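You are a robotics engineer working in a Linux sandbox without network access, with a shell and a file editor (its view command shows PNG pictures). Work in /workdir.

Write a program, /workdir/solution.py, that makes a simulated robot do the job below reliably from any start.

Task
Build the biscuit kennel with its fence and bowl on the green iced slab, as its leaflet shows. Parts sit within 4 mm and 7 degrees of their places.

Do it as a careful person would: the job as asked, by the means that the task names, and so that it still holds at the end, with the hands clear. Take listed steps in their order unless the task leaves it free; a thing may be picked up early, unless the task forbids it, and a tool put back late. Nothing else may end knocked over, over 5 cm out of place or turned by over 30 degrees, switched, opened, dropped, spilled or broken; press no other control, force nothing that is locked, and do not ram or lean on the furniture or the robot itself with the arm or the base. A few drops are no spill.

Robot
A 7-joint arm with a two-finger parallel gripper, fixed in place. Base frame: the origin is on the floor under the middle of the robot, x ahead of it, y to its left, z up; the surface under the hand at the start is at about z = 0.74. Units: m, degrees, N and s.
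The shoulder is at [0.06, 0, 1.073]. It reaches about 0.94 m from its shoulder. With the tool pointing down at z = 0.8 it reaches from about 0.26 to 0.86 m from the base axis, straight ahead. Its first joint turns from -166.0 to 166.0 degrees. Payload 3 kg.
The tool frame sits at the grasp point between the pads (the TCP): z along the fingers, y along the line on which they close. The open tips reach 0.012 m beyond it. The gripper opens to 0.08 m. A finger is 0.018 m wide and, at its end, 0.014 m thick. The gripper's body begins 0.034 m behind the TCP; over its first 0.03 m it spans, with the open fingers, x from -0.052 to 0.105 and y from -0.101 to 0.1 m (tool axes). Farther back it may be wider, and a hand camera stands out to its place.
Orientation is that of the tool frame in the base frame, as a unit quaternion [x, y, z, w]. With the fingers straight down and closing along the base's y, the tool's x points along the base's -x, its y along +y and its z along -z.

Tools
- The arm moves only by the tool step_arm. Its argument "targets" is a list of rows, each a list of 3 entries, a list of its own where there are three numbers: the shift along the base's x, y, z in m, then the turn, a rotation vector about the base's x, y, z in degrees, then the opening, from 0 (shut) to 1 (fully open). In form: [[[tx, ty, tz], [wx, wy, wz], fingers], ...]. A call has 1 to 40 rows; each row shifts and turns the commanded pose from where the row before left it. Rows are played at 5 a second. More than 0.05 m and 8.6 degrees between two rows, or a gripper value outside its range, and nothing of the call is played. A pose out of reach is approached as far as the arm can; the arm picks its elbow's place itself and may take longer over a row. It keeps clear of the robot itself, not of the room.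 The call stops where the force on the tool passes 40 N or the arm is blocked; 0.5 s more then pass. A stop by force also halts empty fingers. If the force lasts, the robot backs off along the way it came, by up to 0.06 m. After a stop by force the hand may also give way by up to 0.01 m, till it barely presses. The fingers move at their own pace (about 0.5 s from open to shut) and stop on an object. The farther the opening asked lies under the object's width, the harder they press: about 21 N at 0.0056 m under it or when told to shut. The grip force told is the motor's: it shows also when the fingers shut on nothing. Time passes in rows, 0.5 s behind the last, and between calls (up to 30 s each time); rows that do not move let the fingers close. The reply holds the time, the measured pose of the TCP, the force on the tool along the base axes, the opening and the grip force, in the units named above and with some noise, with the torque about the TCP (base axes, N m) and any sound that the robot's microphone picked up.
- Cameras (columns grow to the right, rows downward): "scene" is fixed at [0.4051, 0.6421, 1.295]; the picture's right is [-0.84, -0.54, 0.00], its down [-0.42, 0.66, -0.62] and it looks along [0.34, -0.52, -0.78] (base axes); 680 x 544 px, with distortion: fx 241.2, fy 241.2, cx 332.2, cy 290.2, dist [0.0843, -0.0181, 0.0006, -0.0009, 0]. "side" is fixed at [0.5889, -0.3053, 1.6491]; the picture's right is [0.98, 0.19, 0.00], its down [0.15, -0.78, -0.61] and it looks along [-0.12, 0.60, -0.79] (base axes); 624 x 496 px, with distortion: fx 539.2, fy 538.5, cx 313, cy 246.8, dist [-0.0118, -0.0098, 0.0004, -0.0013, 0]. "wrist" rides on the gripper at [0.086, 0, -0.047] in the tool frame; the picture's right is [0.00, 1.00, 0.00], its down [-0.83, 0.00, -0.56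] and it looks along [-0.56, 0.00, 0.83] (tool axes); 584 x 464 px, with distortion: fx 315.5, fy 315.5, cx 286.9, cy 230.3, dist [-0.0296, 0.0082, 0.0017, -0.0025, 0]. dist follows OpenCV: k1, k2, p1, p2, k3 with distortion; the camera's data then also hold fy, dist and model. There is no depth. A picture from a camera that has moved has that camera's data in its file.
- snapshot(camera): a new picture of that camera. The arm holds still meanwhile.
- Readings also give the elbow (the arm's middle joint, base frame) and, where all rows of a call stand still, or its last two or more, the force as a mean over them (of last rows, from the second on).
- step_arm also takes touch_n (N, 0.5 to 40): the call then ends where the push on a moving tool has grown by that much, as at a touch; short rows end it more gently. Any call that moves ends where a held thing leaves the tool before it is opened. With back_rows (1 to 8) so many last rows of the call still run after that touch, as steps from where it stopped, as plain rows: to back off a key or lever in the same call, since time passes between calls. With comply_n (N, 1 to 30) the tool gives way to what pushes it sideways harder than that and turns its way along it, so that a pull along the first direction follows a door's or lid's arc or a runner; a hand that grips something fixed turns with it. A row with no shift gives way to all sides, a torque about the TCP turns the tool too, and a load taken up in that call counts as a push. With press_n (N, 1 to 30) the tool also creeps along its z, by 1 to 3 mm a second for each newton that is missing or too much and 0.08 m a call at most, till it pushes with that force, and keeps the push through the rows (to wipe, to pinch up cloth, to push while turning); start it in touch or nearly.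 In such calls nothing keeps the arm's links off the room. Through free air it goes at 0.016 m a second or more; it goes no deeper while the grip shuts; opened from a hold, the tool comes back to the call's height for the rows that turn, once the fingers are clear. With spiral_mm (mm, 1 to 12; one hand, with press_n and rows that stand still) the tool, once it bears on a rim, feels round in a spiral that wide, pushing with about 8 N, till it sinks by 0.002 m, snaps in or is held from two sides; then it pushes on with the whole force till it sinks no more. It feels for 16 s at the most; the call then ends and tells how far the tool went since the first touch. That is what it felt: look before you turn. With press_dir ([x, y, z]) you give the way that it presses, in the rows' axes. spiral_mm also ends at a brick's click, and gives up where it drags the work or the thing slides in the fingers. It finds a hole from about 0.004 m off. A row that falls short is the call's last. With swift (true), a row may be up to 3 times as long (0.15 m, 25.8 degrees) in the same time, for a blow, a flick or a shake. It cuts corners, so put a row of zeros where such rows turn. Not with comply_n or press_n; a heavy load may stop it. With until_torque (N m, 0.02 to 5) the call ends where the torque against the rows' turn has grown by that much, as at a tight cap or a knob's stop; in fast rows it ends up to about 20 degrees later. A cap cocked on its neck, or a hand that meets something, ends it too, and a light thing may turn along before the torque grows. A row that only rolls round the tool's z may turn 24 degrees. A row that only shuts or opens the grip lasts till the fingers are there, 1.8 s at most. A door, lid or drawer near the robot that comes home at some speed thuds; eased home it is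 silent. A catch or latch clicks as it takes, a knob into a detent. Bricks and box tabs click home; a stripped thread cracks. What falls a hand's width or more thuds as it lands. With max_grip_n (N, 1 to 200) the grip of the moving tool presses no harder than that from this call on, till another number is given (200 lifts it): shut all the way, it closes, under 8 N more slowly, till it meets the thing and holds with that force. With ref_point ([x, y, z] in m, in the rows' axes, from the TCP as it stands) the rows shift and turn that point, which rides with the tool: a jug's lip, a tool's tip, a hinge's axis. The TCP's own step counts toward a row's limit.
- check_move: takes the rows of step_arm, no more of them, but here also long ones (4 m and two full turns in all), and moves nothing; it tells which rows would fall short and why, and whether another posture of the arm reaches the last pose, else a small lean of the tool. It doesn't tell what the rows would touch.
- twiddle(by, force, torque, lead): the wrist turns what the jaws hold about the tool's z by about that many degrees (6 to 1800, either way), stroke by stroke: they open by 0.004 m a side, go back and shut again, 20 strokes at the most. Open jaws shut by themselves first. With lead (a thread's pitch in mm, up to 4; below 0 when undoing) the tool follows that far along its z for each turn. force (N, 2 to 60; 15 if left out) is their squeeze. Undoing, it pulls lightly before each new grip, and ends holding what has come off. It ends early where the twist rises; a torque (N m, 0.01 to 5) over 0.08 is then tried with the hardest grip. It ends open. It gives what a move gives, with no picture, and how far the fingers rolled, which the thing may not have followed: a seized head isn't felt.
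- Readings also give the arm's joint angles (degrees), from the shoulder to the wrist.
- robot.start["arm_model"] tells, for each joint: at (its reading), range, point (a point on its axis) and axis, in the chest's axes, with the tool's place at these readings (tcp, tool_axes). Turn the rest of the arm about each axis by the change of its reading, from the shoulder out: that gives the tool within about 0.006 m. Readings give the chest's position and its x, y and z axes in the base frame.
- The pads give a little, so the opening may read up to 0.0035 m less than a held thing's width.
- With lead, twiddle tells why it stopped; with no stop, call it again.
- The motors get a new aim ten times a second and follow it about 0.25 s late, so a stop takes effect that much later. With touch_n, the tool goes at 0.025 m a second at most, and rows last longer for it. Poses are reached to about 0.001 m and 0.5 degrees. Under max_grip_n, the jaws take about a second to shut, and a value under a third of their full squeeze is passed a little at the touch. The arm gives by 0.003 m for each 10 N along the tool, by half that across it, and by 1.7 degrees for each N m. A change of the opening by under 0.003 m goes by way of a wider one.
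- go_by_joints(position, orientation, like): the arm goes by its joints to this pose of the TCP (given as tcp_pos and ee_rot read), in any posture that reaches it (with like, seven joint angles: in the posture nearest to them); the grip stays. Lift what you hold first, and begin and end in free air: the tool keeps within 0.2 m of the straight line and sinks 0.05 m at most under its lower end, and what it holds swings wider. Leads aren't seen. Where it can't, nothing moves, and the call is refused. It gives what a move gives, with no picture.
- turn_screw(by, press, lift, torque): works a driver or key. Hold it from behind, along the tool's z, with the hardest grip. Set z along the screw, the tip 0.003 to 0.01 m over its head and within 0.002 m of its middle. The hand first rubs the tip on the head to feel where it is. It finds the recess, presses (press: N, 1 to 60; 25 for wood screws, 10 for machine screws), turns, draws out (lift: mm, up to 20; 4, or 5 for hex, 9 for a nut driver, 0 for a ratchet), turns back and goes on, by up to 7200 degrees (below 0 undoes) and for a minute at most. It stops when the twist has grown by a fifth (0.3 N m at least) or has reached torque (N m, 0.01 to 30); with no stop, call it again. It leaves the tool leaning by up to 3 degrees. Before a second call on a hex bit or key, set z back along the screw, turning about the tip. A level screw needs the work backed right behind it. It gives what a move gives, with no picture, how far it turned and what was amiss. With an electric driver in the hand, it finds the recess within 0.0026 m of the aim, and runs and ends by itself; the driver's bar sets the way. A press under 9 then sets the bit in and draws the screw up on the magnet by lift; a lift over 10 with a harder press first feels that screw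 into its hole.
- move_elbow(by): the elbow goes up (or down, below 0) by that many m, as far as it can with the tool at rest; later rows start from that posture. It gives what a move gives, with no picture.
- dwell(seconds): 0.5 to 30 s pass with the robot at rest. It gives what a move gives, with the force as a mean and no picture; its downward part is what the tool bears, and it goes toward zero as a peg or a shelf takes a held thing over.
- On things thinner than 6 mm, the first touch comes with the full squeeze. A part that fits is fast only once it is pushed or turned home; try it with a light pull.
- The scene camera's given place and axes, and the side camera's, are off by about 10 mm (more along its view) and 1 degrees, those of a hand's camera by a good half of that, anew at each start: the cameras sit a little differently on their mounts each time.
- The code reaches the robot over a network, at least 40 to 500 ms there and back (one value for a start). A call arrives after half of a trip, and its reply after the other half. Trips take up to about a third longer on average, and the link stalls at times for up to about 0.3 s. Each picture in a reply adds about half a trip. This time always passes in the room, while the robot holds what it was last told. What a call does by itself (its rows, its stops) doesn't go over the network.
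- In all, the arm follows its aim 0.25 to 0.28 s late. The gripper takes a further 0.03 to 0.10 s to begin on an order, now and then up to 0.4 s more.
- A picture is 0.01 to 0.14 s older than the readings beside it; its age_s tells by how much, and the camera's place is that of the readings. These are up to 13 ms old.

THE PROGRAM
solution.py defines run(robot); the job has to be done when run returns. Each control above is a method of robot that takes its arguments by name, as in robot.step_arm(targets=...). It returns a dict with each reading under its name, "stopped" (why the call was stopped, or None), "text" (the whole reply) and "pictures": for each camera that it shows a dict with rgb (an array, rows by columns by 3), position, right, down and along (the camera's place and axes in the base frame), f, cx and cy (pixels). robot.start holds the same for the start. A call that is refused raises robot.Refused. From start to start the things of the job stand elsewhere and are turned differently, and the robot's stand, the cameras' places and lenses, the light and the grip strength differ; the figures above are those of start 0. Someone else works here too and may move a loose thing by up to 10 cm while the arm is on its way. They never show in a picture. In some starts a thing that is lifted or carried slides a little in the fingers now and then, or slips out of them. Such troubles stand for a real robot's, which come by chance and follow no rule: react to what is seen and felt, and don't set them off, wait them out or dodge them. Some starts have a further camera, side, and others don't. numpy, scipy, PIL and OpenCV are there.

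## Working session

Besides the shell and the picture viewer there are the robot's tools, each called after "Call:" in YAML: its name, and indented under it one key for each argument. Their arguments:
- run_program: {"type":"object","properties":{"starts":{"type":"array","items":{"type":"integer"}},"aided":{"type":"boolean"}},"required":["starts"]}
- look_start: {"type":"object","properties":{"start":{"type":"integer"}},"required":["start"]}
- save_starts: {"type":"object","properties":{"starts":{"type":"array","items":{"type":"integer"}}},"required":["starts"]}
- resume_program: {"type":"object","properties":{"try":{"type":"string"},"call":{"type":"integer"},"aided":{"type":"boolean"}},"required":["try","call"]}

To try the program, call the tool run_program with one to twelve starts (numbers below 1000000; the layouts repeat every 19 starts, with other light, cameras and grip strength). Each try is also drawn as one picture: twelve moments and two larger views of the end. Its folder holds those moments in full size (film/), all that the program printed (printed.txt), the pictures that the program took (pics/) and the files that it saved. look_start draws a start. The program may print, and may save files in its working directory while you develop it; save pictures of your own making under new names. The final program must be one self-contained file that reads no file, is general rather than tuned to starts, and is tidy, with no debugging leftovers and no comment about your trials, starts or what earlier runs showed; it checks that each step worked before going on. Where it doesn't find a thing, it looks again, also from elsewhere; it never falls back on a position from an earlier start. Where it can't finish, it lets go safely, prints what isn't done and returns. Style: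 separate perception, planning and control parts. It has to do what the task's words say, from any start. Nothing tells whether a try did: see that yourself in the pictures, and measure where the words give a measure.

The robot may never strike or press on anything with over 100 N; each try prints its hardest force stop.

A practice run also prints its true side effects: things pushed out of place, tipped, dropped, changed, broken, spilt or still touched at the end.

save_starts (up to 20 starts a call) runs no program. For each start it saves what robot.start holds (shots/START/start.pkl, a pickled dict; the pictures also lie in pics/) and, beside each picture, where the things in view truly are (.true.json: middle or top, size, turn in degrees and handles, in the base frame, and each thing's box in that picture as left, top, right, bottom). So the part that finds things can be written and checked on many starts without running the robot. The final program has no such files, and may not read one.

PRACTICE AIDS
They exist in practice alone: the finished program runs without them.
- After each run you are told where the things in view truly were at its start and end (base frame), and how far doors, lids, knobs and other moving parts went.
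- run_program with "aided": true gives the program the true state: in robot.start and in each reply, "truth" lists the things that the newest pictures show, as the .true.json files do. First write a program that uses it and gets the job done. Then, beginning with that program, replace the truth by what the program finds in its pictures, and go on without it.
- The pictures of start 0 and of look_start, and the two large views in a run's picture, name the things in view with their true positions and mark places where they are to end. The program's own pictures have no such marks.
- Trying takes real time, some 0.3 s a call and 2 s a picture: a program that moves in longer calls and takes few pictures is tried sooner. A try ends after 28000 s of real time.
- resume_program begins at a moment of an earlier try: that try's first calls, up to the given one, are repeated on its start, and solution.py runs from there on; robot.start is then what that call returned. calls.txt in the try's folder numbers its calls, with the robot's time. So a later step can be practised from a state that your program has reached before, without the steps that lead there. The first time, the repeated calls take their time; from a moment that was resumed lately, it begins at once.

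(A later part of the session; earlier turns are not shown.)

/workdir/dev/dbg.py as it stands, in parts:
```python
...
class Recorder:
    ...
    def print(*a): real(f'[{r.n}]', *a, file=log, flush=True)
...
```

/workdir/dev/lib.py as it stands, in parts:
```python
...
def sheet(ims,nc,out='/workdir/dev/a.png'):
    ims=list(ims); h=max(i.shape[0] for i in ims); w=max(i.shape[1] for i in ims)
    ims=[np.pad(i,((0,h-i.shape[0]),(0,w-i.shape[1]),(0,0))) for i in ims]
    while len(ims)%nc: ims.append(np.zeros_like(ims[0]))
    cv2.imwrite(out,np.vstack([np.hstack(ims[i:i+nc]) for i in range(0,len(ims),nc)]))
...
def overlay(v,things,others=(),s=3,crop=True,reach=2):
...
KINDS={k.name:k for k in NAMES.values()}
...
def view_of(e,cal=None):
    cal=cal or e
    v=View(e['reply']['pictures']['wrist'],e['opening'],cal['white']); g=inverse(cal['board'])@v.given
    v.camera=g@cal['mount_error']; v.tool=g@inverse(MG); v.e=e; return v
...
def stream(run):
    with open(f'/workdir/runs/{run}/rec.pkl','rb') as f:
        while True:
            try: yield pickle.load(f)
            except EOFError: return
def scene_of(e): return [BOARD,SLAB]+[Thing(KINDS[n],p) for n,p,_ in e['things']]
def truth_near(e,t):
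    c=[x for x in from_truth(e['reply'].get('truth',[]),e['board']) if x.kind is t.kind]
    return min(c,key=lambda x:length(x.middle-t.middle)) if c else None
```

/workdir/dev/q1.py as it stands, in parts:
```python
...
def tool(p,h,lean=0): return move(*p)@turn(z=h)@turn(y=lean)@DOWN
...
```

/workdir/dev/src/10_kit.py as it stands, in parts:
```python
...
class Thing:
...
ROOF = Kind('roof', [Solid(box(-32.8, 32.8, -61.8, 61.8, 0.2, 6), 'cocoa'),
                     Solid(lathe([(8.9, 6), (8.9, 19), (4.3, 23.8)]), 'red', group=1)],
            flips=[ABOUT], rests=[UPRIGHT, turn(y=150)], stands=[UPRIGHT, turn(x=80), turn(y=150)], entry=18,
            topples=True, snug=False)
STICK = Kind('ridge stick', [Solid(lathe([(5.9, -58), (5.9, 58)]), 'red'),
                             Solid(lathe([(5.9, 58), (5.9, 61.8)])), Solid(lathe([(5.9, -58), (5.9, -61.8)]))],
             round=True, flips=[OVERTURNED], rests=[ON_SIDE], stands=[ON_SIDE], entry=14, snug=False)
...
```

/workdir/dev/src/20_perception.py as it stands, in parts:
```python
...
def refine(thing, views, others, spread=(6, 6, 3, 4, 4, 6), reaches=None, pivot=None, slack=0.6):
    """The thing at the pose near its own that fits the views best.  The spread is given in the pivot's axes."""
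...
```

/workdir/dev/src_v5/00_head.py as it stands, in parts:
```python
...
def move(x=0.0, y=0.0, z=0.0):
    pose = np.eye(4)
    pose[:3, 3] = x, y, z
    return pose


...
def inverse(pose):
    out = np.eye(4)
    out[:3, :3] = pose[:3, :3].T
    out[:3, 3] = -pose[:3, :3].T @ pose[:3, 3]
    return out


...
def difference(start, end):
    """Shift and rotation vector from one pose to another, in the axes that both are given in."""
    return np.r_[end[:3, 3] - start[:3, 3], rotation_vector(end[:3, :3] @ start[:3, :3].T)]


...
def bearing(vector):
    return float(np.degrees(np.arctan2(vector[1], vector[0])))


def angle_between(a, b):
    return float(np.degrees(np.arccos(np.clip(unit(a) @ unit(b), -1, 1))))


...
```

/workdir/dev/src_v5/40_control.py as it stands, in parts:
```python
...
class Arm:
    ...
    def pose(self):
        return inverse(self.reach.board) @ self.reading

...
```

Call:
run_program:
  starts: [212,213,214,215,216,217,218,219,220,221,222,223]
  aided: true

```text
start 212: the program ran to its end; ended at 745 s after 373 calls; force stops 0; side effects: none; picture: runs/023_start212/film.png
truly, at the start (base frame, m): closed biscuit gable middle [0.455, 0.556, 0.799], turned -45.0 degrees; biscuit doorway gable middle [0.402, 0.503, 0.799], turned -45.0 degrees; biscuit side wall middle [0.349, 0.45, 0.78], turned -45.0 degrees; biscuit side wall middle [0.296, 0.397, 0.78], turned -45.0 degrees; dark biscuit roof middle [0.776, 0.192, 0.761], turned -45.0 degrees; dark biscuit roof middle [0.841, 0.093, 0.761], turned 145.0 degrees; red striped ridge stick middle [0.737, 0.075, 0.763], turned 45.0 degrees; green striped fence post middle [0.507, 0.472, 0.774], turned 48.0 degrees; green striped fence post middle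 [0.439, 0.155, 0.765], turned 159.0 degrees; green striped fence post middle [0.459, 0.121, 0.765], turned -119.0 degrees; green striped fence post middle [0.337, 0.286, 0.774], turned 161.0 degrees; pink wafer rail middle [0.699, 0.037, 0.76], turned -45.0 degrees; pink wafer rail middle [0.66, -0.002, 0.76], turned -45.0 degrees; little carob bowl middle [0.573, 0.084, 0.758], turned -98.0 degrees
truly, at the end (base frame, m): closed biscuit gable middle [0.6, 0.39, 0.817], turned -45.0 degrees; biscuit doorway gable middle [0.543, 0.333, 0.817], turned -45.0 degrees; biscuit side wall middle [0.599, 0.334, 0.798], turned -135.0 degrees; biscuit side wall middle [0.543, 0.39, 0.798], turned -135.0 degrees; dark biscuit roof middle [0.546, 0.387, 0.857], turned -45.0 degrees; dark biscuit roof middle [0.597, 0.337, 0.857], turned 135.0 degrees; red striped ridge stick middle [0.572, 0.362, 0.873], turned 135.0 degrees; green striped fence post middle [0.669, 0.23, 0.792], turned 175.0 degrees; green striped fence post middle [0.577, 0.253, 0.792], turned 145.0 degrees; green striped fence post middle [0.634, 0.196, 0.792], turned -165.0 degrees; green striped fence post middle [0.724, 0.286, 0.792], turned 116.0 degrees; pink wafer rail middle [0.697, 0.259, 0.805], turned 45.0 degrees; pink wafer rail middle [0.606, 0.225, 0.805], turned 135.0 degrees; little carob bowl middle [0.661, 0.291, 0.776], turned -54.0 degrees; iced lawn slab middle [0.603, 0.323, 0.763], turned -45.0 degrees; white baking board middle [0.564, 0.284, 0.751], turned -45.0 degrees

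start 213: the program ran to its end; ended at 1058 s after 492 calls; force stops 0; side effects: none; picture: runs/023_start213/film.png
truly, at the start (base frame, m): closed biscuit gable middle [0.525, 0.627, 0.799], turned -45.0 degrees; biscuit doorway gable middle [0.472, 0.574, 0.799], turned -45.0 degrees; biscuit side wall middle [0.419, 0.521, 0.78], turned -45.0 degrees; biscuit side wall middle [0.366, 0.468, 0.78], turned -45.0 degrees; dark biscuit roof middle [0.847, 0.263, 0.761], turned -45.0 degrees; dark biscuit roof middle [0.921, 0.189, 0.761], turned -45.0 degrees; red striped ridge stick middle [0.808, 0.146, 0.763], turned 45.0 degrees; green striped fence post middle [0.582, 0.196, 0.774], turned 165.0 degrees; green striped fence post middle [0.634, 0.24, 0.774], turned -134.0 degrees; green striped fence post middle [0.503, 0.612, 0.774], turned -103.0 degrees; green striped fence post middle [0.791, 0.288, 0.774], turned -156.0 degrees; pink wafer rail middle [0.769, 0.107, 0.76], turned -45.0 degrees; pink wafer rail middle [0.73, 0.069, 0.76], turned -45.0 degrees; little carob bowl middle [0.665, 0.15, 0.758], turned 84.0 degrees; white baking board middle [0.635, 0.355, 0.751], turned -45.0 degrees; iced lawn slab middle [0.674, 0.394, 0.763], turned -45.0 degrees
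truly, at the end (base frame, m): closed biscuit gable middle [0.67, 0.461, 0.817], turned -45.0 degrees; biscuit doorway gable middle [0.614, 0.404, 0.817], turned -45.0 degrees; biscuit side wall middle [0.67, 0.405, 0.798], turned -135.0 degrees; biscuit side wall middle [0.614, 0.461, 0.798], turned -135.0 degrees; dark biscuit roof middle [0.616, 0.458, 0.857], turned 135.0 degrees; dark biscuit roof middle [0.669, 0.408, 0.857], turned -45.0 degrees; red striped ridge stick middle [0.643, 0.433, 0.873], turned 135.0 degrees; green striped fence post middle [0.738, 0.301, 0.792], turned -150.0 degrees; green striped fence post middle [0.649, 0.324, 0.792], turned -131.0 degrees; green striped fence post middle [0.796, 0.357, 0.792], turned -163.0 degrees; green striped fence post middle [0.705, 0.267, 0.792], turned -51.0 degrees; pink wafer rail middle [0.767, 0.329, 0.805], turned 45.0 degrees; pink wafer rail middle [0.677, 0.295, 0.805], turned 135.0 degrees; little carob bowl middle [0.732, 0.362, 0.776], turned 133.0 degrees; iced lawn slab middle [0.674, 0.394, 0.763], turned -45.0 degrees; white baking board middle [0.635, 0.355, 0.751], turned -45.0 degrees

start 214: the program ran to its end; ended at 931 s after 393 calls; force stops 0; side effects: none; picture: runs/023_start214/film.png
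truly, at the start (base frame, m): closed biscuit gable middle [0.525, 0.627, 0.799], turned -45.0 degrees; biscuit doorway gable middle [0.472, 0.574, 0.799], turned -45.0 degrees; biscuit side wall middle [0.419, 0.521, 0.78], turned -45.0 degrees; biscuit side wall middle [0.366, 0.468, 0.78], turned -45.0 degrees; dark biscuit roof middle [0.847, 0.263, 0.761], turned -45.0 degrees; dark biscuit roof middle [0.921, 0.189, 0.761], turned -45.0 degrees; red striped ridge stick middle [0.808, 0.146, 0.763], turned 45.0 degrees; green striped fence post middle [0.398, 0.384, 0.774], turned 140.0 degrees; green striped fence post middle [0.654, 0.209, 0.774], turned -162.0 degrees; green striped fence post middle [0.539, 0.342, 0.774], turned -112.0 degrees; green striped fence post middle [0.662, 0.113, 0.774], turned 24.0 degrees; pink wafer rail middle [0.769, 0.108, 0.76], turned -45.0 degrees; pink wafer rail middle [0.73, 0.069, 0.76], turned -45.0 degrees; little carob bowl middle [0.469, 0.304, 0.758], turned 169.0 degrees
truly, at the end (base frame, m): closed biscuit gable middle [0.67, 0.462, 0.817], turned -45.0 degrees; biscuit doorway gable middle [0.613, 0.405, 0.817], turned -45.0 degrees; biscuit side wall middle [0.669, 0.405, 0.798], turned -135.0 degrees; biscuit side wall middle [0.613, 0.461, 0.798], turned -135.0 degrees; dark biscuit roof middle [0.616, 0.459, 0.857], turned 135.0 degrees; dark biscuit roof middle [0.667, 0.409, 0.857], turned -45.0 degrees; red striped ridge stick middle [0.642, 0.434, 0.873], turned -45.0 degrees; green striped fence post middle [0.795, 0.358, 0.792], turned 36.0 degrees; green striped fence post middle [0.704, 0.267, 0.792], turned -134.0 degrees; green striped fence post middle [0.648, 0.324, 0.792], turned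 -97.0 degrees; green striped fence post middle [0.738, 0.301, 0.792], turned 83.0 degrees; pink wafer rail middle [0.767, 0.329, 0.805], turned 45.0 degrees; pink wafer rail middle [0.676, 0.296, 0.805], turned 135.0 degrees; little carob bowl middle [0.731, 0.361, 0.776], turned 138.0 degrees; iced lawn slab middle [0.674, 0.394, 0.763], turned -45.0 degrees; white baking board middle [0.635, 0.355, 0.751], turned -45.0 degrees

start 215: the program ran to its end; ended at 1171 s after 505 calls; force stops 0; side effects: none; picture: runs/023_start215/film.png
truly, at the start (base frame, m): closed biscuit gable middle [0.348, 0.663, 0.799], turned -45.0 degrees; biscuit doorway gable middle [0.295, 0.61, 0.799], turned -45.0 degrees; biscuit side wall middle [0.242, 0.557, 0.78], turned -45.0 degrees; biscuit side wall middle [0.189, 0.504, 0.78], turned -45.0 degrees; dark biscuit roof middle [0.67, 0.299, 0.761], turned -45.0 degrees; dark biscuit roof middle [0.737, 0.125, 0.761], turned -45.0 degrees; red striped ridge stick middle [0.631, 0.182, 0.763], turned 45.0 degrees; green striped fence post middle [0.339, 0.312, 0.774], turned -45.0 degrees; green striped fence post middle [0.279, 0.353, 0.774], turned -69.0 degrees; green striped fence post middle [0.467, 0.195, 0.774], turned 143.0 degrees; green striped fence post middle [0.467, 0.258, 0.774], turned -32.0 degrees; pink wafer rail middle [0.592, 0.143, 0.76], turned -45.0 degrees; pink wafer rail middle [0.554, 0.104, 0.76], turned -45.0 degrees; little carob bowl middle [0.665, 0.051, 0.758], turned 120.0 degrees; white baking board middle [0.458, 0.391, 0.751], turned -45.0 degrees; iced lawn slab middle [0.497, 0.429, 0.763], turned -45.0 degrees
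truly, at the end (base frame, m): closed biscuit gable middle [0.494, 0.497, 0.817], turned -45.0 degrees; biscuit doorway gable middle [0.437, 0.44, 0.817], turned -45.0 degrees; biscuit side wall middle [0.494, 0.441, 0.798], turned -135.0 degrees; biscuit side wall middle [0.438, 0.497, 0.798], turned -135.0 degrees; dark biscuit roof middle [0.441, 0.495, 0.857], turned -45.0 degrees; dark biscuit roof middle [0.49, 0.443, 0.857], turned -45.0 degrees; red striped ridge stick middle [0.465, 0.469, 0.873], turned 135.0 degrees; green striped fence post middle [0.563, 0.336, 0.792], turned -30.0 degrees; green striped fence post middle [0.618, 0.393, 0.792], turned -129.0 degrees; green striped fence post middle [0.529, 0.302, 0.792], turned 173.0 degrees; green striped fence post middle [0.471, 0.359, 0.792], turned -32.0 degrees; pink wafer rail middle [0.59, 0.364, 0.805], turned 45.0 degrees; pink wafer rail middle [0.5, 0.33, 0.805], turned 134.0 degrees; little carob bowl middle [0.556, 0.397, 0.776], turned -144.0 degrees; iced lawn slab middle [0.497, 0.429, 0.763], turned -45.0 degrees; white baking board middle [0.458, 0.39, 0.751], turned -45.0 degrees

start 216: the program ran to its end; ended at 786 s after 372 calls; force stops 0; side effects: none; picture: runs/023_start216/film.png
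truly, at the start (base frame, m): closed biscuit gable middle [0.525, 0.556, 0.799], turned -45.0 degrees; biscuit doorway gable middle [0.472, 0.503, 0.799], turned -45.0 degrees; biscuit side wall middle [0.419, 0.45, 0.78], turned -45.0 degrees; biscuit side wall middle [0.366, 0.397, 0.78], turned -45.0 degrees; dark biscuit roof middle [0.847, 0.192, 0.761], turned -45.0 degrees; dark biscuit roof middle [0.946, 0.042, 0.761], turned -40.0 degrees; red striped ridge stick middle [0.808, 0.075, 0.763], turned 45.0 degrees; green striped fence post middle [0.416, 0.279, 0.774], turned 70.0 degrees; green striped fence post middle [0.342, 0.473, 0.774], turned 167.0 degrees; green striped fence post middle [0.433, 0.322, 0.774], turned -38.0 degrees; green striped fence post middle [0.359, 0.359, 0.774], turned -68.0 degrees; pink wafer rail middle [0.769, 0.037, 0.76], turned -45.0 degrees; pink wafer rail middle [0.73, -0.002, 0.76], turned -45.0 degrees; little carob bowl middle [0.478, 0.193, 0.755], turned 29.0 degrees; white baking board middle [0.635, 0.284, 0.751], turned -45.0 degrees
truly, at the end (base frame, m): closed biscuit gable middle [0.67, 0.391, 0.817], turned -45.0 degrees; biscuit doorway gable middle [0.614, 0.334, 0.817], turned -45.0 degrees; biscuit side wall middle [0.671, 0.333, 0.798], turned -135.0 degrees; biscuit side wall middle [0.614, 0.391, 0.798], turned -135.0 degrees; dark biscuit roof middle [0.617, 0.388, 0.857], turned -45.0 degrees; dark biscuit roof middle [0.668, 0.337, 0.857], turned -45.0 degrees; red striped ridge stick middle [0.642, 0.362, 0.873], turned 135.0 degrees; green striped fence post middle [0.705, 0.196, 0.792], turned 84.0 degrees; green striped fence post middle [0.795, 0.286, 0.792], turned 47.0 degrees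; green striped fence post middle [0.649, 0.253, 0.792], turned -142.0 degrees; green striped fence post middle [0.739, 0.231, 0.792], turned -53.0 degrees; pink wafer rail middle [0.767, 0.259, 0.805], turned 45.0 degrees; pink wafer rail middle [0.677, 0.224, 0.805], turned 135.0 degrees; little carob bowl middle [0.731, 0.291, 0.776], turned -40.0 degrees; iced lawn slab middle [0.674, 0.323, 0.763], turned -45.0 degrees; white baking board middle [0.635, 0.284, 0.751], turned -45.0 degrees

start 217: the program ran to its end; ended at 1076 s after 442 calls; force stops 0; side effects: none; picture: runs/023_start217/film.png
truly, at the start (base frame, m): closed biscuit gable middle [0.384, 0.627, 0.799], turned -45.0 degrees; biscuit doorway gable middle [0.331, 0.574, 0.799], turned -45.0 degrees; biscuit side wall middle [0.278, 0.521, 0.78], turned -45.0 degrees; biscuit side wall middle [0.225, 0.468, 0.78], turned -45.0 degrees; dark biscuit roof middle [0.706, 0.263, 0.761], turned -45.0 degrees; dark biscuit roof middle [0.78, 0.189, 0.761], turned -45.0 degrees; red striped ridge stick middle [0.666, 0.146, 0.763], turned 45.0 degrees; green striped fence post middle [0.323, 0.441, 0.774], turned -153.0 degrees; green striped fence post middle [0.189, 0.443, 0.774], turned -102.0 degrees; green striped fence post middle [0.322, 0.299, 0.774], turned 24.0 degrees; green striped fence post middle [0.287, 0.403, 0.774], turned -43.0 degrees; pink wafer rail middle [0.628, 0.108, 0.76], turned -45.0 degrees; pink wafer rail middle [0.589, 0.069, 0.76], turned -45.0 degrees; little carob bowl middle [0.424, 0.268, 0.759], turned -5.0 degrees; white baking board middle [0.493, 0.355, 0.751], turned -45.0 degrees; iced lawn slab middle [0.532, 0.394, 0.763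], turned -45.0 degrees
truly, at the end (base frame, m): closed biscuit gable middle [0.53, 0.461, 0.817], turned -45.0 degrees; biscuit doorway gable middle [0.473, 0.404, 0.817], turned -45.0 degrees; biscuit side wall middle [0.53, 0.405, 0.798], turned -135.0 degrees; biscuit side wall middle [0.473, 0.461, 0.798], turned -135.0 degrees; dark biscuit roof middle [0.476, 0.457, 0.857], turned -45.0 degrees; dark biscuit roof middle [0.526, 0.407, 0.857], turned -45.0 degrees; red striped ridge stick middle [0.5, 0.431, 0.873], turned 135.0 degrees; green striped fence post middle [0.563, 0.267, 0.792], turned -116.0 degrees; green striped fence post middle [0.655, 0.357, 0.792], turned -176.0 degrees; green striped fence post middle [0.507, 0.323, 0.792], turned -22.0 degrees; green striped fence post middle [0.598, 0.301, 0.792], turned -29.0 degrees; pink wafer rail middle [0.625, 0.328, 0.805], turned 45.0 degrees; pink wafer rail middle [0.536, 0.295, 0.805], turned 135.0 degrees; little carob bowl middle [0.59, 0.361, 0.776], turned 26.0 degrees; iced lawn slab middle [0.533, 0.394, 0.763], turned -45.0 degrees; white baking board middle [0.494, 0.355, 0.751], turned -45.0 degrees

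start 218: the program ran to its end; ended at 845 s after 373 calls; force stops 0; side effects: none; picture: runs/023_start218/film.png
truly, at the start (base frame, m): closed biscuit gable middle [0.49, 0.521, 0.799], turned -45.0 degrees; biscuit doorway gable middle [0.437, 0.468, 0.799], turned -45.0 degrees; biscuit side wall middle [0.384, 0.415, 0.78], turned -45.0 degrees; biscuit side wall middle [0.331, 0.362, 0.78], turned -45.0 degrees; dark biscuit roof middle [0.812, 0.157, 0.761], turned -45.0 degrees; dark biscuit roof middle [0.88, 0.057, 0.761], turned -48.0 degrees; red striped ridge stick middle [0.772, 0.04, 0.763], turned 45.0 degrees; green striped fence post middle [0.528, 0.173, 0.774], turned -174.0 degrees; green striped fence post middle [0.305, 0.313, 0.774], turned -160.0 degrees; green striped fence post middle [0.415, 0.342, 0.774], turned -111.0 degrees; green striped fence post middle [0.588, 0.115, 0.774], turned 116.0 degrees; pink wafer rail middle [0.734, 0.001, 0.76], turned -45.0 degrees; pink wafer rail middle [0.695, -0.037, 0.76], turned -45.0 degrees; little carob bowl middle [0.841, -0.047, 0.758], turned -148.0 degrees
truly, at the end (base frame, m): closed biscuit gable middle [0.635, 0.355, 0.817], turned -45.0 degrees; biscuit doorway gable middle [0.579, 0.299, 0.817], turned -45.0 degrees; biscuit side wall middle [0.635, 0.299, 0.798], turned -135.0 degrees; biscuit side wall middle [0.579, 0.356, 0.798], turned -135.0 degrees; dark biscuit roof middle [0.581, 0.352, 0.857], turned -45.0 degrees; dark biscuit roof middle [0.631, 0.301, 0.857], turned -45.0 degrees; red striped ridge stick middle [0.607, 0.327, 0.873], turned 135.0 degrees; green striped fence post middle [0.613, 0.218, 0.792], turned -160.0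 degrees; green striped fence post middle [0.76, 0.251, 0.792], turned 140.0 degrees; green striped fence post middle [0.704, 0.194, 0.792], turned -66.0 degrees; green striped fence post middle [0.669, 0.161, 0.792], turned 161.0 degrees; pink wafer rail middle [0.732, 0.222, 0.805], turned 45.0 degrees; pink wafer rail middle [0.642, 0.189, 0.805], turned 135.0 degrees; little carob bowl middle [0.696, 0.256, 0.776], turned -28.0 degrees; iced lawn slab middle [0.639, 0.288, 0.763], turned -45.0 degrees; white baking board middle [0.6, 0.249, 0.751], turned -45.0 degrees

start 219: the program ran to its end; ended at 866 s after 445 calls; force stops 0; side effects: none; picture: runs/023_start219/film.png
truly, at the start (base frame, m): closed biscuit gable middle [0.49, 0.733, 0.799], turned -45.0 degrees; biscuit doorway gable middle [0.437, 0.68, 0.799], turned -45.0 degrees; biscuit side wall middle [0.384, 0.627, 0.78], turned -45.0 degrees; biscuit side wall middle [0.331, 0.574, 0.78], turned -45.0 degrees; dark biscuit roof middle [0.812, 0.369, 0.761], turned -45.0 degrees; dark biscuit roof middle [0.881, 0.236, 0.761], turned 31.0 degrees; red striped ridge stick middle [0.772, 0.252, 0.763], turned 45.0 degrees; green striped fence post middle [0.267, 0.546, 0.765], turned -21.0 degrees; green striped fence post middle [0.405, 0.389, 0.765], turned 6.0 degrees; green striped fence post middle [0.475, 0.376, 0.774], turned 66.0 degrees; green striped fence post middle [0.622, 0.262, 0.774], turned 25.0 degrees; pink wafer rail middle [0.734, 0.214, 0.76], turned -45.0 degrees; pink wafer rail middle [0.695, 0.175, 0.76], turned -45.0 degrees; little carob bowl middle [0.554, 0.28, 0.758], turned -102.0 degrees
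truly, at the end (base frame, m): closed biscuit gable middle [0.636, 0.567, 0.817], turned -45.0 degrees; biscuit doorway gable middle [0.579, 0.51, 0.817], turned -45.0 degrees; biscuit side wall middle [0.635, 0.51, 0.798], turned -135.0 degrees; biscuit side wall middle [0.579, 0.566, 0.798], turned -135.0 degrees; dark biscuit roof middle [0.581, 0.563, 0.857], turned -45.0 degrees; dark biscuit roof middle [0.631, 0.512, 0.857], turned -45.0 degrees; red striped ridge stick middle [0.608, 0.539, 0.873], turned 135.0 degrees; green striped fence post middle [0.76, 0.462, 0.792], turned 114.0 degrees; green striped fence post middle [0.703, 0.406, 0.792], turned 52.0 degrees; green striped fence post middle [0.613, 0.43, 0.792], turned 65.0 degrees; green striped fence post middle [0.669, 0.373, 0.792], turned 55.0 degrees; pink wafer rail middle [0.732, 0.434, 0.805], turned 45.0 degrees; pink wafer rail middle [0.642, 0.401, 0.805], turned 135.0 degrees; little carob bowl middle [0.695, 0.467, 0.776], turned -116.0 degrees; iced lawn slab middle [0.638, 0.5, 0.763], turned -45.0 degrees; white baking board middle [0.599, 0.461, 0.751], turned -45.0 degrees

start 220: the program ran to its end; ended at 842 s after 411 calls; force stops 0; side effects: none; picture: runs/023_start220/film.png
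truly, at the start (base frame, m): closed biscuit gable middle [0.384, 0.698, 0.799], turned -45.0 degrees; biscuit doorway gable middle [0.331, 0.645, 0.799], turned -45.0 degrees; biscuit side wall middle [0.278, 0.592, 0.78], turned -45.0 degrees; biscuit side wall middle [0.225, 0.539, 0.78], turned -45.0 degrees; dark biscuit roof middle [0.706, 0.334, 0.761], turned -45.0 degrees; dark biscuit roof middle [0.78, 0.26, 0.761], turned -45.0 degrees; red striped ridge stick middle [0.666, 0.217, 0.763], turned 45.0 degrees; green striped fence post middle [0.327, 0.373, 0.774], turned 138.0 degrees; green striped fence post middle [0.192, 0.526, 0.774], turned 30.0 degrees; green striped fence post middle [0.386, 0.628, 0.774], turned -125.0 degrees; green striped fence post middle [0.657, 0.369, 0.774], turned -131.0 degrees; pink wafer rail middle [0.628, 0.178, 0.76], turned -45.0 degrees; pink wafer rail middle [0.589, 0.14, 0.76], turned -45.0 degrees; little carob bowl middle [0.235, 0.435, 0.755], turned -13.0 degrees
truly, at the end (base frame, m): closed biscuit gable middle [0.529, 0.532, 0.817], turned -45.0 degrees; biscuit doorway gable middle [0.472, 0.476, 0.817], turned -45.0 degrees; biscuit side wall middle [0.529, 0.476, 0.798], turned -135.0 degrees; biscuit side wall middle [0.472, 0.532, 0.798], turned -135.0 degrees; dark biscuit roof middle [0.473, 0.528, 0.857], turned -45.0 degrees; dark biscuit roof middle [0.526, 0.478, 0.857], turned -45.0 degrees; red striped ridge stick middle [0.501, 0.504, 0.873], turned 135.0 degrees; green striped fence post middle [0.564, 0.337, 0.792], turned 138.0 degrees; green striped fence post middle [0.654, 0.428, 0.792], turned -45.0 degrees; green striped fence post middle [0.598, 0.372, 0.792], turned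 -125.0 degrees; green striped fence post middle [0.507, 0.395, 0.792], turned -116.0 degrees; pink wafer rail middle [0.625, 0.4, 0.805], turned 44.0 degrees; pink wafer rail middle [0.536, 0.367, 0.805], turned 135.0 degrees; little carob bowl middle [0.59, 0.433, 0.776], turned -89.0 degrees; iced lawn slab middle [0.532, 0.465, 0.763], turned -45.0 degrees; white baking board middle [0.493, 0.426, 0.751], turned -45.0 degrees

start 221: the program ran to its end; ended at 856 s after 417 calls; force stops 0; side effects: none; picture: runs/023_start221/film.png
truly, at the start (base frame, m): closed biscuit gable middle [0.49, 0.663, 0.799], turned -45.0 degrees; biscuit doorway gable middle [0.437, 0.61, 0.799], turned -45.0 degrees; biscuit side wall middle [0.384, 0.556, 0.78], turned -45.0 degrees; biscuit side wall middle [0.331, 0.503, 0.78], turned -45.0 degrees; dark biscuit roof middle [0.812, 0.298, 0.761], turned -45.0 degrees; dark biscuit roof middle [0.887, 0.202, 0.761], turned -54.0 degrees; red striped ridge stick middle [0.772, 0.181, 0.763], turned 45.0 degrees; green striped fence post middle [0.559, 0.312, 0.774], turned -52.0 degrees; green striped fence post middle [0.38, 0.522, 0.774], turned 163.0 degrees; green striped fence post middle [0.68, 0.039, 0.765], turned 163.0 degrees; green striped fence post middle [0.503, 0.243, 0.765], turned -169.0 degrees; pink wafer rail middle [0.734, 0.143, 0.76], turned -45.0 degrees; pink wafer rail middle [0.695, 0.104, 0.76], turned -45.0 degrees; little carob bowl middle [0.581, 0.18, 0.758], turned 10.0 degrees; white baking board middle [0.6, 0.39, 0.751], turned -45.0 degrees; iced lawn slab middle [0.639, 0.429, 0.763], turned -45.0 degrees
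truly, at the end (base frame, m): closed biscuit gable middle [0.636, 0.497, 0.817], turned -45.0 degrees; biscuit doorway gable middle [0.579, 0.44, 0.817], turned -45.0 degrees; biscuit side wall middle [0.636, 0.44, 0.798], turned -135.0 degrees; biscuit side wall middle [0.579, 0.497, 0.798], turned -135.0 degrees; dark biscuit roof middle [0.582, 0.494, 0.857], turned -45.0 degrees; dark biscuit roof middle [0.633, 0.443, 0.857], turned -45.0 degrees; red striped ridge stick middle [0.607, 0.468, 0.873], turned 135.0 degrees; green striped fence post middle [0.614, 0.359, 0.792], turned -68.0 degrees; green striped fence post middle [0.761, 0.392, 0.792], turned 102.0 degrees; green striped fence post middle [0.704, 0.337, 0.792], turned -163.0 degrees; green striped fence post middle [0.67, 0.302, 0.792], turned -139.0 degrees; pink wafer rail middle [0.732, 0.363, 0.805], turned 45.0 degrees; pink wafer rail middle [0.642, 0.33, 0.805], turned 136.0 degrees; little carob bowl middle [0.697, 0.396, 0.776], turned 70.0 degrees; iced lawn slab middle [0.639, 0.429, 0.763], turned -45.0 degrees; white baking board middle [0.6, 0.39, 0.751], turned -45.0 degrees

start 222: the program ran to its end; ended at 932 s after 404 calls; force stops 0; side effects: none; picture: runs/023_start222/film.png
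truly, at the start (base frame, m): closed biscuit gable middle [0.454, 0.698, 0.799], turned -45.0 degrees; biscuit doorway gable middle [0.401, 0.645, 0.799], turned -45.0 degrees; biscuit side wall middle [0.348, 0.592, 0.78], turned -45.0 degrees; biscuit side wall middle [0.295, 0.539, 0.78], turned -45.0 degrees; dark biscuit roof middle [0.776, 0.334, 0.761], turned -45.0 degrees; dark biscuit roof middle [0.869, 0.233, 0.761], turned 75.0 degrees; red striped ridge stick middle [0.737, 0.217, 0.763], turned 45.0 degrees; green striped fence post middle [0.476, 0.61, 0.774], turned -176.0 degrees; green striped fence post middle [0.416, 0.588, 0.774], turned 168.0 degrees; green striped fence post middle [0.446, 0.535, 0.774], turned 156.0 degrees; green striped fence post middle [0.469, 0.256, 0.765], turned 129.0 degrees; pink wafer rail middle [0.699, 0.178, 0.76], turned -45.0 degrees; pink wafer rail middle [0.66, 0.14, 0.76], turned -45.0 degrees; little carob bowl middle [0.575, 0.217, 0.758], turned -134.0 degrees
truly, at the end (base frame, m): closed biscuit gable middle [0.6, 0.532, 0.817], turned -44.0 degrees; biscuit doorway gable middle [0.543, 0.475, 0.817], turned -44.0 degrees; biscuit side wall middle [0.6, 0.476, 0.798], turned -135.0 degrees; biscuit side wall middle [0.543, 0.531, 0.798], turned -135.0 degrees; dark biscuit roof middle [0.547, 0.529, 0.857], turned -45.0 degrees; dark biscuit roof middle [0.596, 0.478, 0.857], turned 135.0 degrees; red striped ridge stick middle [0.572, 0.504, 0.873], turned 136.0 degrees; green striped fence post middle [0.669, 0.371, 0.792], turned -56.0 degrees; green striped fence post middle [0.725, 0.428, 0.792], turned 93.0 degrees; green striped fence post middle [0.634, 0.337, 0.792], turned -163.0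 degrees; green striped fence post middle [0.578, 0.395, 0.792], turned 128.0 degrees; pink wafer rail middle [0.697, 0.399, 0.805], turned 45.0 degrees; pink wafer rail middle [0.606, 0.367, 0.805], turned 135.0 degrees; little carob bowl middle [0.661, 0.433, 0.776], turned -74.0 degrees; iced lawn slab middle [0.603, 0.465, 0.763], turned -45.0 degrees; white baking board middle [0.564, 0.426, 0.751], turned -45.0 degrees

start 223: the program ran to its end; ended at 873 s after 423 calls; force stops 0; side effects: none; picture: runs/023_start223/film.png
truly, at the start (base frame, m): closed biscuit gable middle [0.419, 0.663, 0.799], turned -45.0 degrees; biscuit doorway gable middle [0.366, 0.61, 0.799], turned -45.0 degrees; biscuit side wall middle [0.313, 0.556, 0.78], turned -45.0 degrees; biscuit side wall middle [0.26, 0.503, 0.78], turned -45.0 degrees; dark biscuit roof middle [0.741, 0.298, 0.761], turned -45.0 degrees; dark biscuit roof middle [0.836, 0.154, 0.761], turned 138.0 degrees; red striped ridge stick middle [0.702, 0.181, 0.763], turned 45.0 degrees; green striped fence post middle [0.33, 0.589, 0.774], turned -20.0 degrees; green striped fence post middle [0.344, 0.391, 0.774], turned -156.0 degrees; green striped fence post middle [0.284, 0.441, 0.774], turned 75.0 degrees; green striped fence post middle [0.547, 0.273, 0.774], turned 150.0 degrees; pink wafer rail middle [0.663, 0.143, 0.76], turned -45.0 degrees; pink wafer rail middle [0.624, 0.104, 0.76], turned -45.0 degrees; little carob bowl middle [0.593, 0.229, 0.758], turned -142.0 degrees
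truly, at the end (base frame, m): closed biscuit gable middle [0.564, 0.497, 0.817], turned -45.0 degrees; biscuit doorway gable middle [0.508, 0.44, 0.817], turned -45.0 degrees; biscuit side wall middle [0.564, 0.44, 0.798], turned -135.0 degrees; biscuit side wall middle [0.507, 0.497, 0.798], turned -135.0 degrees; dark biscuit roof middle [0.51, 0.493, 0.857], turned -45.0 degrees; dark biscuit roof middle [0.561, 0.442, 0.857], turned 135.0 degrees; red striped ridge stick middle [0.536, 0.468, 0.873], turned -45.0 degrees; green striped fence post middle [0.689, 0.391, 0.792], turned -95.0 degrees; green striped fence post middle [0.598, 0.302, 0.792], turned -157.0 degrees; green striped fence post middle [0.633, 0.336, 0.792], turned 76.0 degrees; green striped fence post middle [0.542, 0.358, 0.792], turned 165.0 degrees; pink wafer rail middle [0.661, 0.364, 0.805], turned 45.0 degrees; pink wafer rail middle [0.57, 0.329, 0.805], turned 135.0 degrees; little carob bowl middle [0.625, 0.397, 0.776], turned -96.0 degrees; iced lawn slab middle [0.568, 0.429, 0.763], turned -45.0 degrees; white baking board middle [0.529, 0.39, 0.751], turned -45.0 degrees
```

```bash
cd /workdir; for s in $(seq 212 223); do echo "== $s"; grep "Setback\|END\|Traceback\|PARK\|DRAG\|stuck\|!!\|SLAB\|Not done" runs/023_start$s/log.txt | cut -c1-170; grep -c "touch (" runs/023_start$s/log.txt;  grep "touch (" runs/023_start$s/log.txt | grep -v "touch (0, 0)" | wc -l; done
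```

```text
== 212
[280]    SLAB MOVED [ 0.6 -0.6 -0.   0.  -0.  -0. ] 0.6908494309558182 1.1238869693033122
[301]    SLAB MOVED [-0.6  0.8 -0.   0.  -0.  -0.1] 0.46968530620917387 0.8995143374293807
[373] END [] clock 744.6 calls 373 cpu 58
17
0
== 213
[492] END [] clock 1057.9 calls 492 cpu 75
17
0
== 214
[142]    SLAB MOVED [-0.4 -0.3 -0.  -0.   0.  -0.1] 0.6977524489077434 1.0181995128635564
[177]    SLAB MOVED [ 0.5  0.5  0.  -0.  -0.   0.1] 0.7408955109902027 1.0218683356771996
[224]    SLAB MOVED [ 0.2 -0.9  0.  -0.  -0.   0.1] 0.7453544575641541 0.9628416282552745
[267]    SLAB MOVED [-0.5  1.2  0.   0.  -0.  -0.2] 0.7050128896402131 0.923226538852115
[300]    SLAB MOVED [-0.1 -1.1  0.  -0.  -0.   0.1] 0.6743771176891524 1.063826418819329
[335]    SLAB MOVED [-0.   0.7 -0.   0.  -0.  -0.1] 0.6865190148604131 0.9394410790936919
[393] END [] clock 931.1 calls 393 cpu 45
19
0
== 215
[150] Setback: the fingers have not closed on the roof.
[242] Setback: the roof does not go in.
[505] END [] clock 1170.8 calls 505 cpu 82
28
10
== 216
[372] END [] clock 785.9 calls 372 cpu 48
14
0
== 217
[84] Setback: stopped in row 8: the held thing left the tool; the commanded pose is now the measured one.
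[164]    SLAB MOVED [ 0.5 -0.2 -0.   0.  -0.  -0.1] 0.9114898091025717 1.160297893296965
[176]    SLAB MOVED [-0.7  0.  -0.   0.   0.   0. ] 0.5753408959202185 0.8152535253783432
[201]    SLAB MOVED [0.8 0.2 0.  0.  0.  0.1] 0.6200099161019861 0.984518429446667
[239]      stuck 10 [ 0.3 -0.4 -0.2] [ 0.2 -0.7 -0.2 -0.2 -0.2 -0.1]
[298] Setback: stopped in row 17: the held thing left the tool; the commanded pose is now the measured one.
[442] END [] clock 1076.2 calls 442 cpu 58
19
0
== 218
[373] END [] clock 844.7 calls 373 cpu 41
15
0
== 219
[86] Setback: stopped in row 8: the held thing left the tool; the commanded pose is now the measured one.
[278]    SLAB MOVED [ 0.3 -0.5 -0.   0.   0.  -0.2] 0.836722106335971 1.1367183780634469
[320] Setback: stopped in row 24: the held thing left the tool; the commanded pose is now the measured one.
[423]    SLAB MOVED [-1.   0.4 -0.   0.   0.   0.1] 0.7912076654619535 1.1279940404919
[445] END [] clock 866.3 calls 445 cpu 51
18
0
== 220
[174] Setback: stopped in row 11: the held thing left the tool; the commanded pose is now the measured one.
[342]    SLAB MOVED [-0.1  0.9 -0.   0.  -0.  -0.2] 0.697825121181414 0.9671041128563967
[380]    SLAB MOVED [-0.4 -0.4 -0.   0.  -0.   0.1] 0.7698075452909597 0.9828682896656532
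[411] END [] clock 841.5 calls 411 cpu 50
17
0
== 221
[83] Setback: stopped in row 11: the held thing left the tool; the commanded pose is now the measured one.
[363] Setback: stopped in row 10: the held thing left the tool; the commanded pose is now the measured one.
[417] END [] clock 856.3 calls 417 cpu 54
15
0
== 222
[372]    SLAB MOVED [-0.7  0.5 -0.   0.  -0.  -0.1] 0.7944192508574792 1.0734806376162747
[404] END [] clock 931.8 calls 404 cpu 46
16
0
== 223
[321]    SLAB MOVED [ 0.2 -0.6  0.  -0.  -0.  -0. ] 0.7239339870740955 1.1242838797399768
[423] END [] clock 873.0 calls 423 cpu 53
15
0
```

```bash
cd /workdir; awk -F'[][]' '$2>=125 && $2<=300' runs/023_start215/log.txt | cut -c1-210
```

```text
[126]      gripped 7.3 [-0.2 -1.6  0.9] [-0.   0.4  0.1  0.3 -0.2  0. ]
[130]      held [-0.2 -0.6  0.6  0.1 -0.1 -0. ] 1.17
[136]      touch (0, 0) -0.1 [-0.5  1.  -0.1 -0.1  0.3 -0. ] [-0.9 -0.2  1. ]
[140]      examine side wall [-90.7  61.2  18. ] yaw 90.0 tilt 0.0 q 0.93 [1.4 0. ]
[142]      examine side wall [-90.8  61.4  17.8] yaw 90.0 tilt 0.0 q 0.94 [1.6 0. ]
[142]    seated [1.6 0. ]
[142] left roof: roof to seat cost 3.8 from [214.9  84.9  12.7] w 18 h 120 lean 0 post [120.  38. -49.] h 120 lean 35 post [155.  57. -13.]
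[144]      examine roof [214.7  85.    0.9] yaw 179.9 tilt 0.0 q 1.27 [0.3 0. ]
[146]      examine roof [214.8  84.8   0.8] yaw 179.9 tilt 0.0 q 1.28 [0.1 0.1]
[150]      gripped 0.0 [-0.1 -0.4  0.2] [-0.7 -0.5  0.9  0.1 -0.  -0.2]
[150] Setback: the fingers have not closed on the roof.
[161]    review 0 []
[161] left roof: roof to seat cost 3.8 from [229.   58.4  12.5] w 18 h 120 lean 0 post [140.  36. -51.] h 120 lean 35 post [155.  57. -13.]
[163]      examine roof [229.   58.3   0.8] yaw -0.3 tilt 0.0 q 1.25 [0.3 0. ]
[165]      examine roof [229.1  58.2   0.8] yaw -0.3 tilt 0.0 q 1.23 [0.4 0. ]
[168]      gripped 16.6 [ 0.1 -0.8 -0.4] [-0.2 -1.1 -0.1 -0.2  0.1 -0.2]
[172]      held [-0.   1.1  0.2 -0.1 -0.1 -2.6] 0.68
[175]      touch (0, 0) 9.4 [-0.4 -0.2  9.4  0.2 -0.1  0.1] [ 0.4  0.2 -1.1]
[177]      held [ 0.   0.1  0.1 -0.  -0.  -0.1] 0.67
[180]      touch (0, 0) 9.0 [-0.8  0.3  9.  -0.1 -0.4  0.2] [-0.6 -0.7  1.2]
[182]      held [-0.1  0.   0.6  0.1 -0.4 -0.1] 0.7
[185]      touch (-2.5, 0) 10.0 [ 0.6 -0.  10.   0.3  0.3 -0. ] [-0.7  0.  -0.5]
[187]      held [ 0.  -0.  -0.2 -0.  -0.1 -0. ] 0.67
[190]      touch (2.5, 0) 7.3 [-1.1  0.3  7.3  0.  -0.1  0.2] [-0.5 -0.6 -0.6]
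[192]      held [ 0.2  0.1 -0.4 -0.1  0.6 -0. ] 0.69
[197]      touch (0, 2.5) 7.6 [-0.1  0.5  7.6  0.1 -0.  -0.1] [-1.4 -0.4  0.5]
[199]      held [ 0.1  0.4 -0.  -0.1  0.   0.9] 0.63
[203]      touch (0, -2.5) 10.0 [-1.  -0.  10.  -0.1  0.   0.1] [-0.4 -1.6 -0.9]
[205]      held [ 0.1  0.   0.3 -0.  -0.2  0. ] 0.61
[208]      touch (0, 0) 8.2 [-0.7  0.5  8.2 -0.2 -0.1 -0.3] [-0.4 -0.1 -0.2]
[210]      held [-0.2 -0.  -0.1 -0.  -0.4 -0. ] 0.62
[215]      touch (-3, 2.5) 7.6 [-0.9 -0.   7.6 -0.  -0.  -0.1] [-0.6 -0.1 -0.4]
[217]      held [-0.1  0.1 -0.2 -0.1 -0.3  0.9] 0.57
[220]      touch (3, -2.5) 9.4 [-0.2  0.1  9.4 -0.   0.1  0.2] [-1.  -0.3  0.5]
[222]      held [-0.1 -0.2  0.7  0.1 -0.5 -0.1] 0.57
[224]      touch (-3, -2.5) 10.8 [ 0.1 -0.2 10.8  0.1 -0.1  0.1] [-0.2 -0.5 -1.2]
[226]      held [-0.1  0.1 -0.1 -0.  -0.3  0.1] 0.51
[229]      touch (3, 2.5) 5.5 [-0.4  0.3  5.5 -0.  -0.3 -0.3] [-1.1  0.4  0.5]
[231]      held [-0.2  0.   0.4  0.1 -0.4 -0.1] 0.55
[235]      touch (-5, 0) 8.7 [-1.2  1.1  8.7 -0.1  0.1 -0.1] [-2.  -0.6  0.8]
[237]      held [-0.1  0.   0.1 -0.  -0.2 -0. ] 0.56
[240]      touch (5, 0) 6.1 [ 0.1  0.4  6.1  0.1 -0.   0.1] [-0.4 -0.3  0. ]
[242]      held [ 0.   0.1  7.7  0.4  0.2 -1.9] 0.7
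[242] Setback: the roof does not go in.
[246]      held [-0.2 -0.1  0.   0.1 -0.1 -0. ] 0.78
[271]    review 0 []
[271] left roof: roof to seat cost 3.7 from [239.8  58.9  12.4] w 18 h 89 lean 8 post [159.  25. -23.] h 180 lean 27 post [163.  52. -75.]
[273]      examine roof [239.6  58.9   0.8] yaw -90.7 tilt 0.0 q 1.24 [0.5 0. ]
[275]      examine roof [239.6  59.    0.8] yaw -90.8 tilt 0.0 q 1.28 [0.4 0.1]
[278]      gripped 16.5 [-0.9  0.2 -0.2] [ 0.6  0.5 -0.1  0.1 -0.1 -0.1]
[282]      held [-0.2  0.7  0.3 -0.4 -0.5 -0.3] 0.75
[284]      touch (0, 0) 0.3 [ 0.3  0.5  0.3  0.2  0.2 -0.1] [-0.4 -0.6  0.6]
[288]      examine roof [-78.9  62.2  98.2] yaw 179.8 tilt 34.9 q 1.18 [2.2 0.2]
[290]      examine roof [-78.8  62.2  98.4] yaw 179.9 tilt 34.9 q 1.20 [2.3 0.2]
[290]    seated [2.3 0.2]
[290] right roof: roof to seat cost 3.8 from [384.8   9.8  12.5] w 18 h 90 lean 0 post [110.  40. -34.] h 90 lean 35 post [177.  50. -11.]
[292]      examine roof [384.6   9.6   0.8] yaw 179.8 tilt 0.0 q 1.25 [0.4 0.1]
[294]      examine roof [384.7   9.6   0.7] yaw 179.8 tilt 0.0 q 1.27 [0.3 0.1]
[298]      gripped 16.299999999999997 [-0.4  0.1  0.6] [ 0.2 -0.3  0.2 -0.  -0.1  0. ]
```

```bash
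cd /workdir/dev; cat > t73.py <<'EOF'
from lib import *
run=sys.argv[1]; ns=list(map(int,sys.argv[2:])); ims=[]
for e in stream(run):
    if e.get('n') in ns:
        v=view_of(e); held=Thing(KINDS[e['held'][0]],e['held'][1]); others=scene_of(e); t=Thing(held.kind,v.tool@held.pose); tr=truth_near(e,t)
        print(e['n'],'true-est (tool axes)',(tr.middle-t.middle)@v.tool[:3,:3],'tilt',tr.tilt,'est tilt',angle_between(t.pose[:3,2],(0,0,1)),'yaw',bearing(tr.pose[:3,0]),bearing(t.pose[:3,0]),e['opening'])
        spread = 3 if held.kind is STICK else 0.4, 1, 1.5, 0.7, 1.5, 2 if held.kind is ROOF else 0.7
        row=[]
        for z in (-3,0,2.5,5,7.5,10,12.5):
            f=refine(Thing(held.kind,v.tool@move(z=z)@held.pose),[v],others,spread,(5,3,3,2,1.5,1),v.tool,slack=1.2); row.append(f)
            print('   ',z,difference(held.pose,inverse(v.tool)@f.pose),round(f.quality,2))
        ims+=[overlay(v,[row[1]],others,2),overlay(v,[row[4]],others,2)]
    if e.get('n',0)>max(ns): break
sheet(ims,2)
EOF
python t73.py 023_start215 172 177
```

```text
172 true-est (tool axes) [0.87 1.38 8.59] tilt 35 est tilt 34.602213962926406 yaw 2.0 -0.2929133569708474 15.5
    -3 [-0.22  0.77 -3.27 -0.05 -0.54 -2.63] 0.49
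    0 [ 0.03  1.19  0.16 -0.11  0.   -2.67] 0.65
    2.5 [ 0.29  1.14  3.07 -0.1   0.1  -0.72] 0.6
    5 [ 0.39  0.29  5.44 -0.05  0.72 -0.64] 0.6
    7.5 [-0.62  0.18  8.5  -0.02 -1.29 -0.97] 0.79
    10 [-0.83  0.37  8.84 -0.19 -1.52 -0.98] 0.82
    12.5 [-0.84 -0.46 11.98  0.03 -1.03 -0.44] 0.6
177 true-est (tool axes) [ 0.77 -0.04  8.56] tilt 35 est tilt 35.05024286893151 yaw -1.0 -0.14545458296829783 15.5
    -3 [ 0.22 -0.01 -2.65 -0.01  0.46 -0.15] 0.58
    0 [ 0.17  0.24  0.39 -0.01  0.27 -0.15] 0.66
    2.5 [-0.16  0.21  2.13 -0.08 -0.34 -0.1 ] 0.72
    5 [-0.21  0.42  4.88 -0.1  -0.35 -0.09] 0.66
    7.5 [-0.56 -0.41  8.32  0.01 -0.68  0.91] 0.87
    10 [-0.09  0.83  9.11 -0.33  0.16 -0.11] 0.75
    12.5 [-0.52  0.89 12.34 -0.21 -0.67 -0.05] 0.52
```

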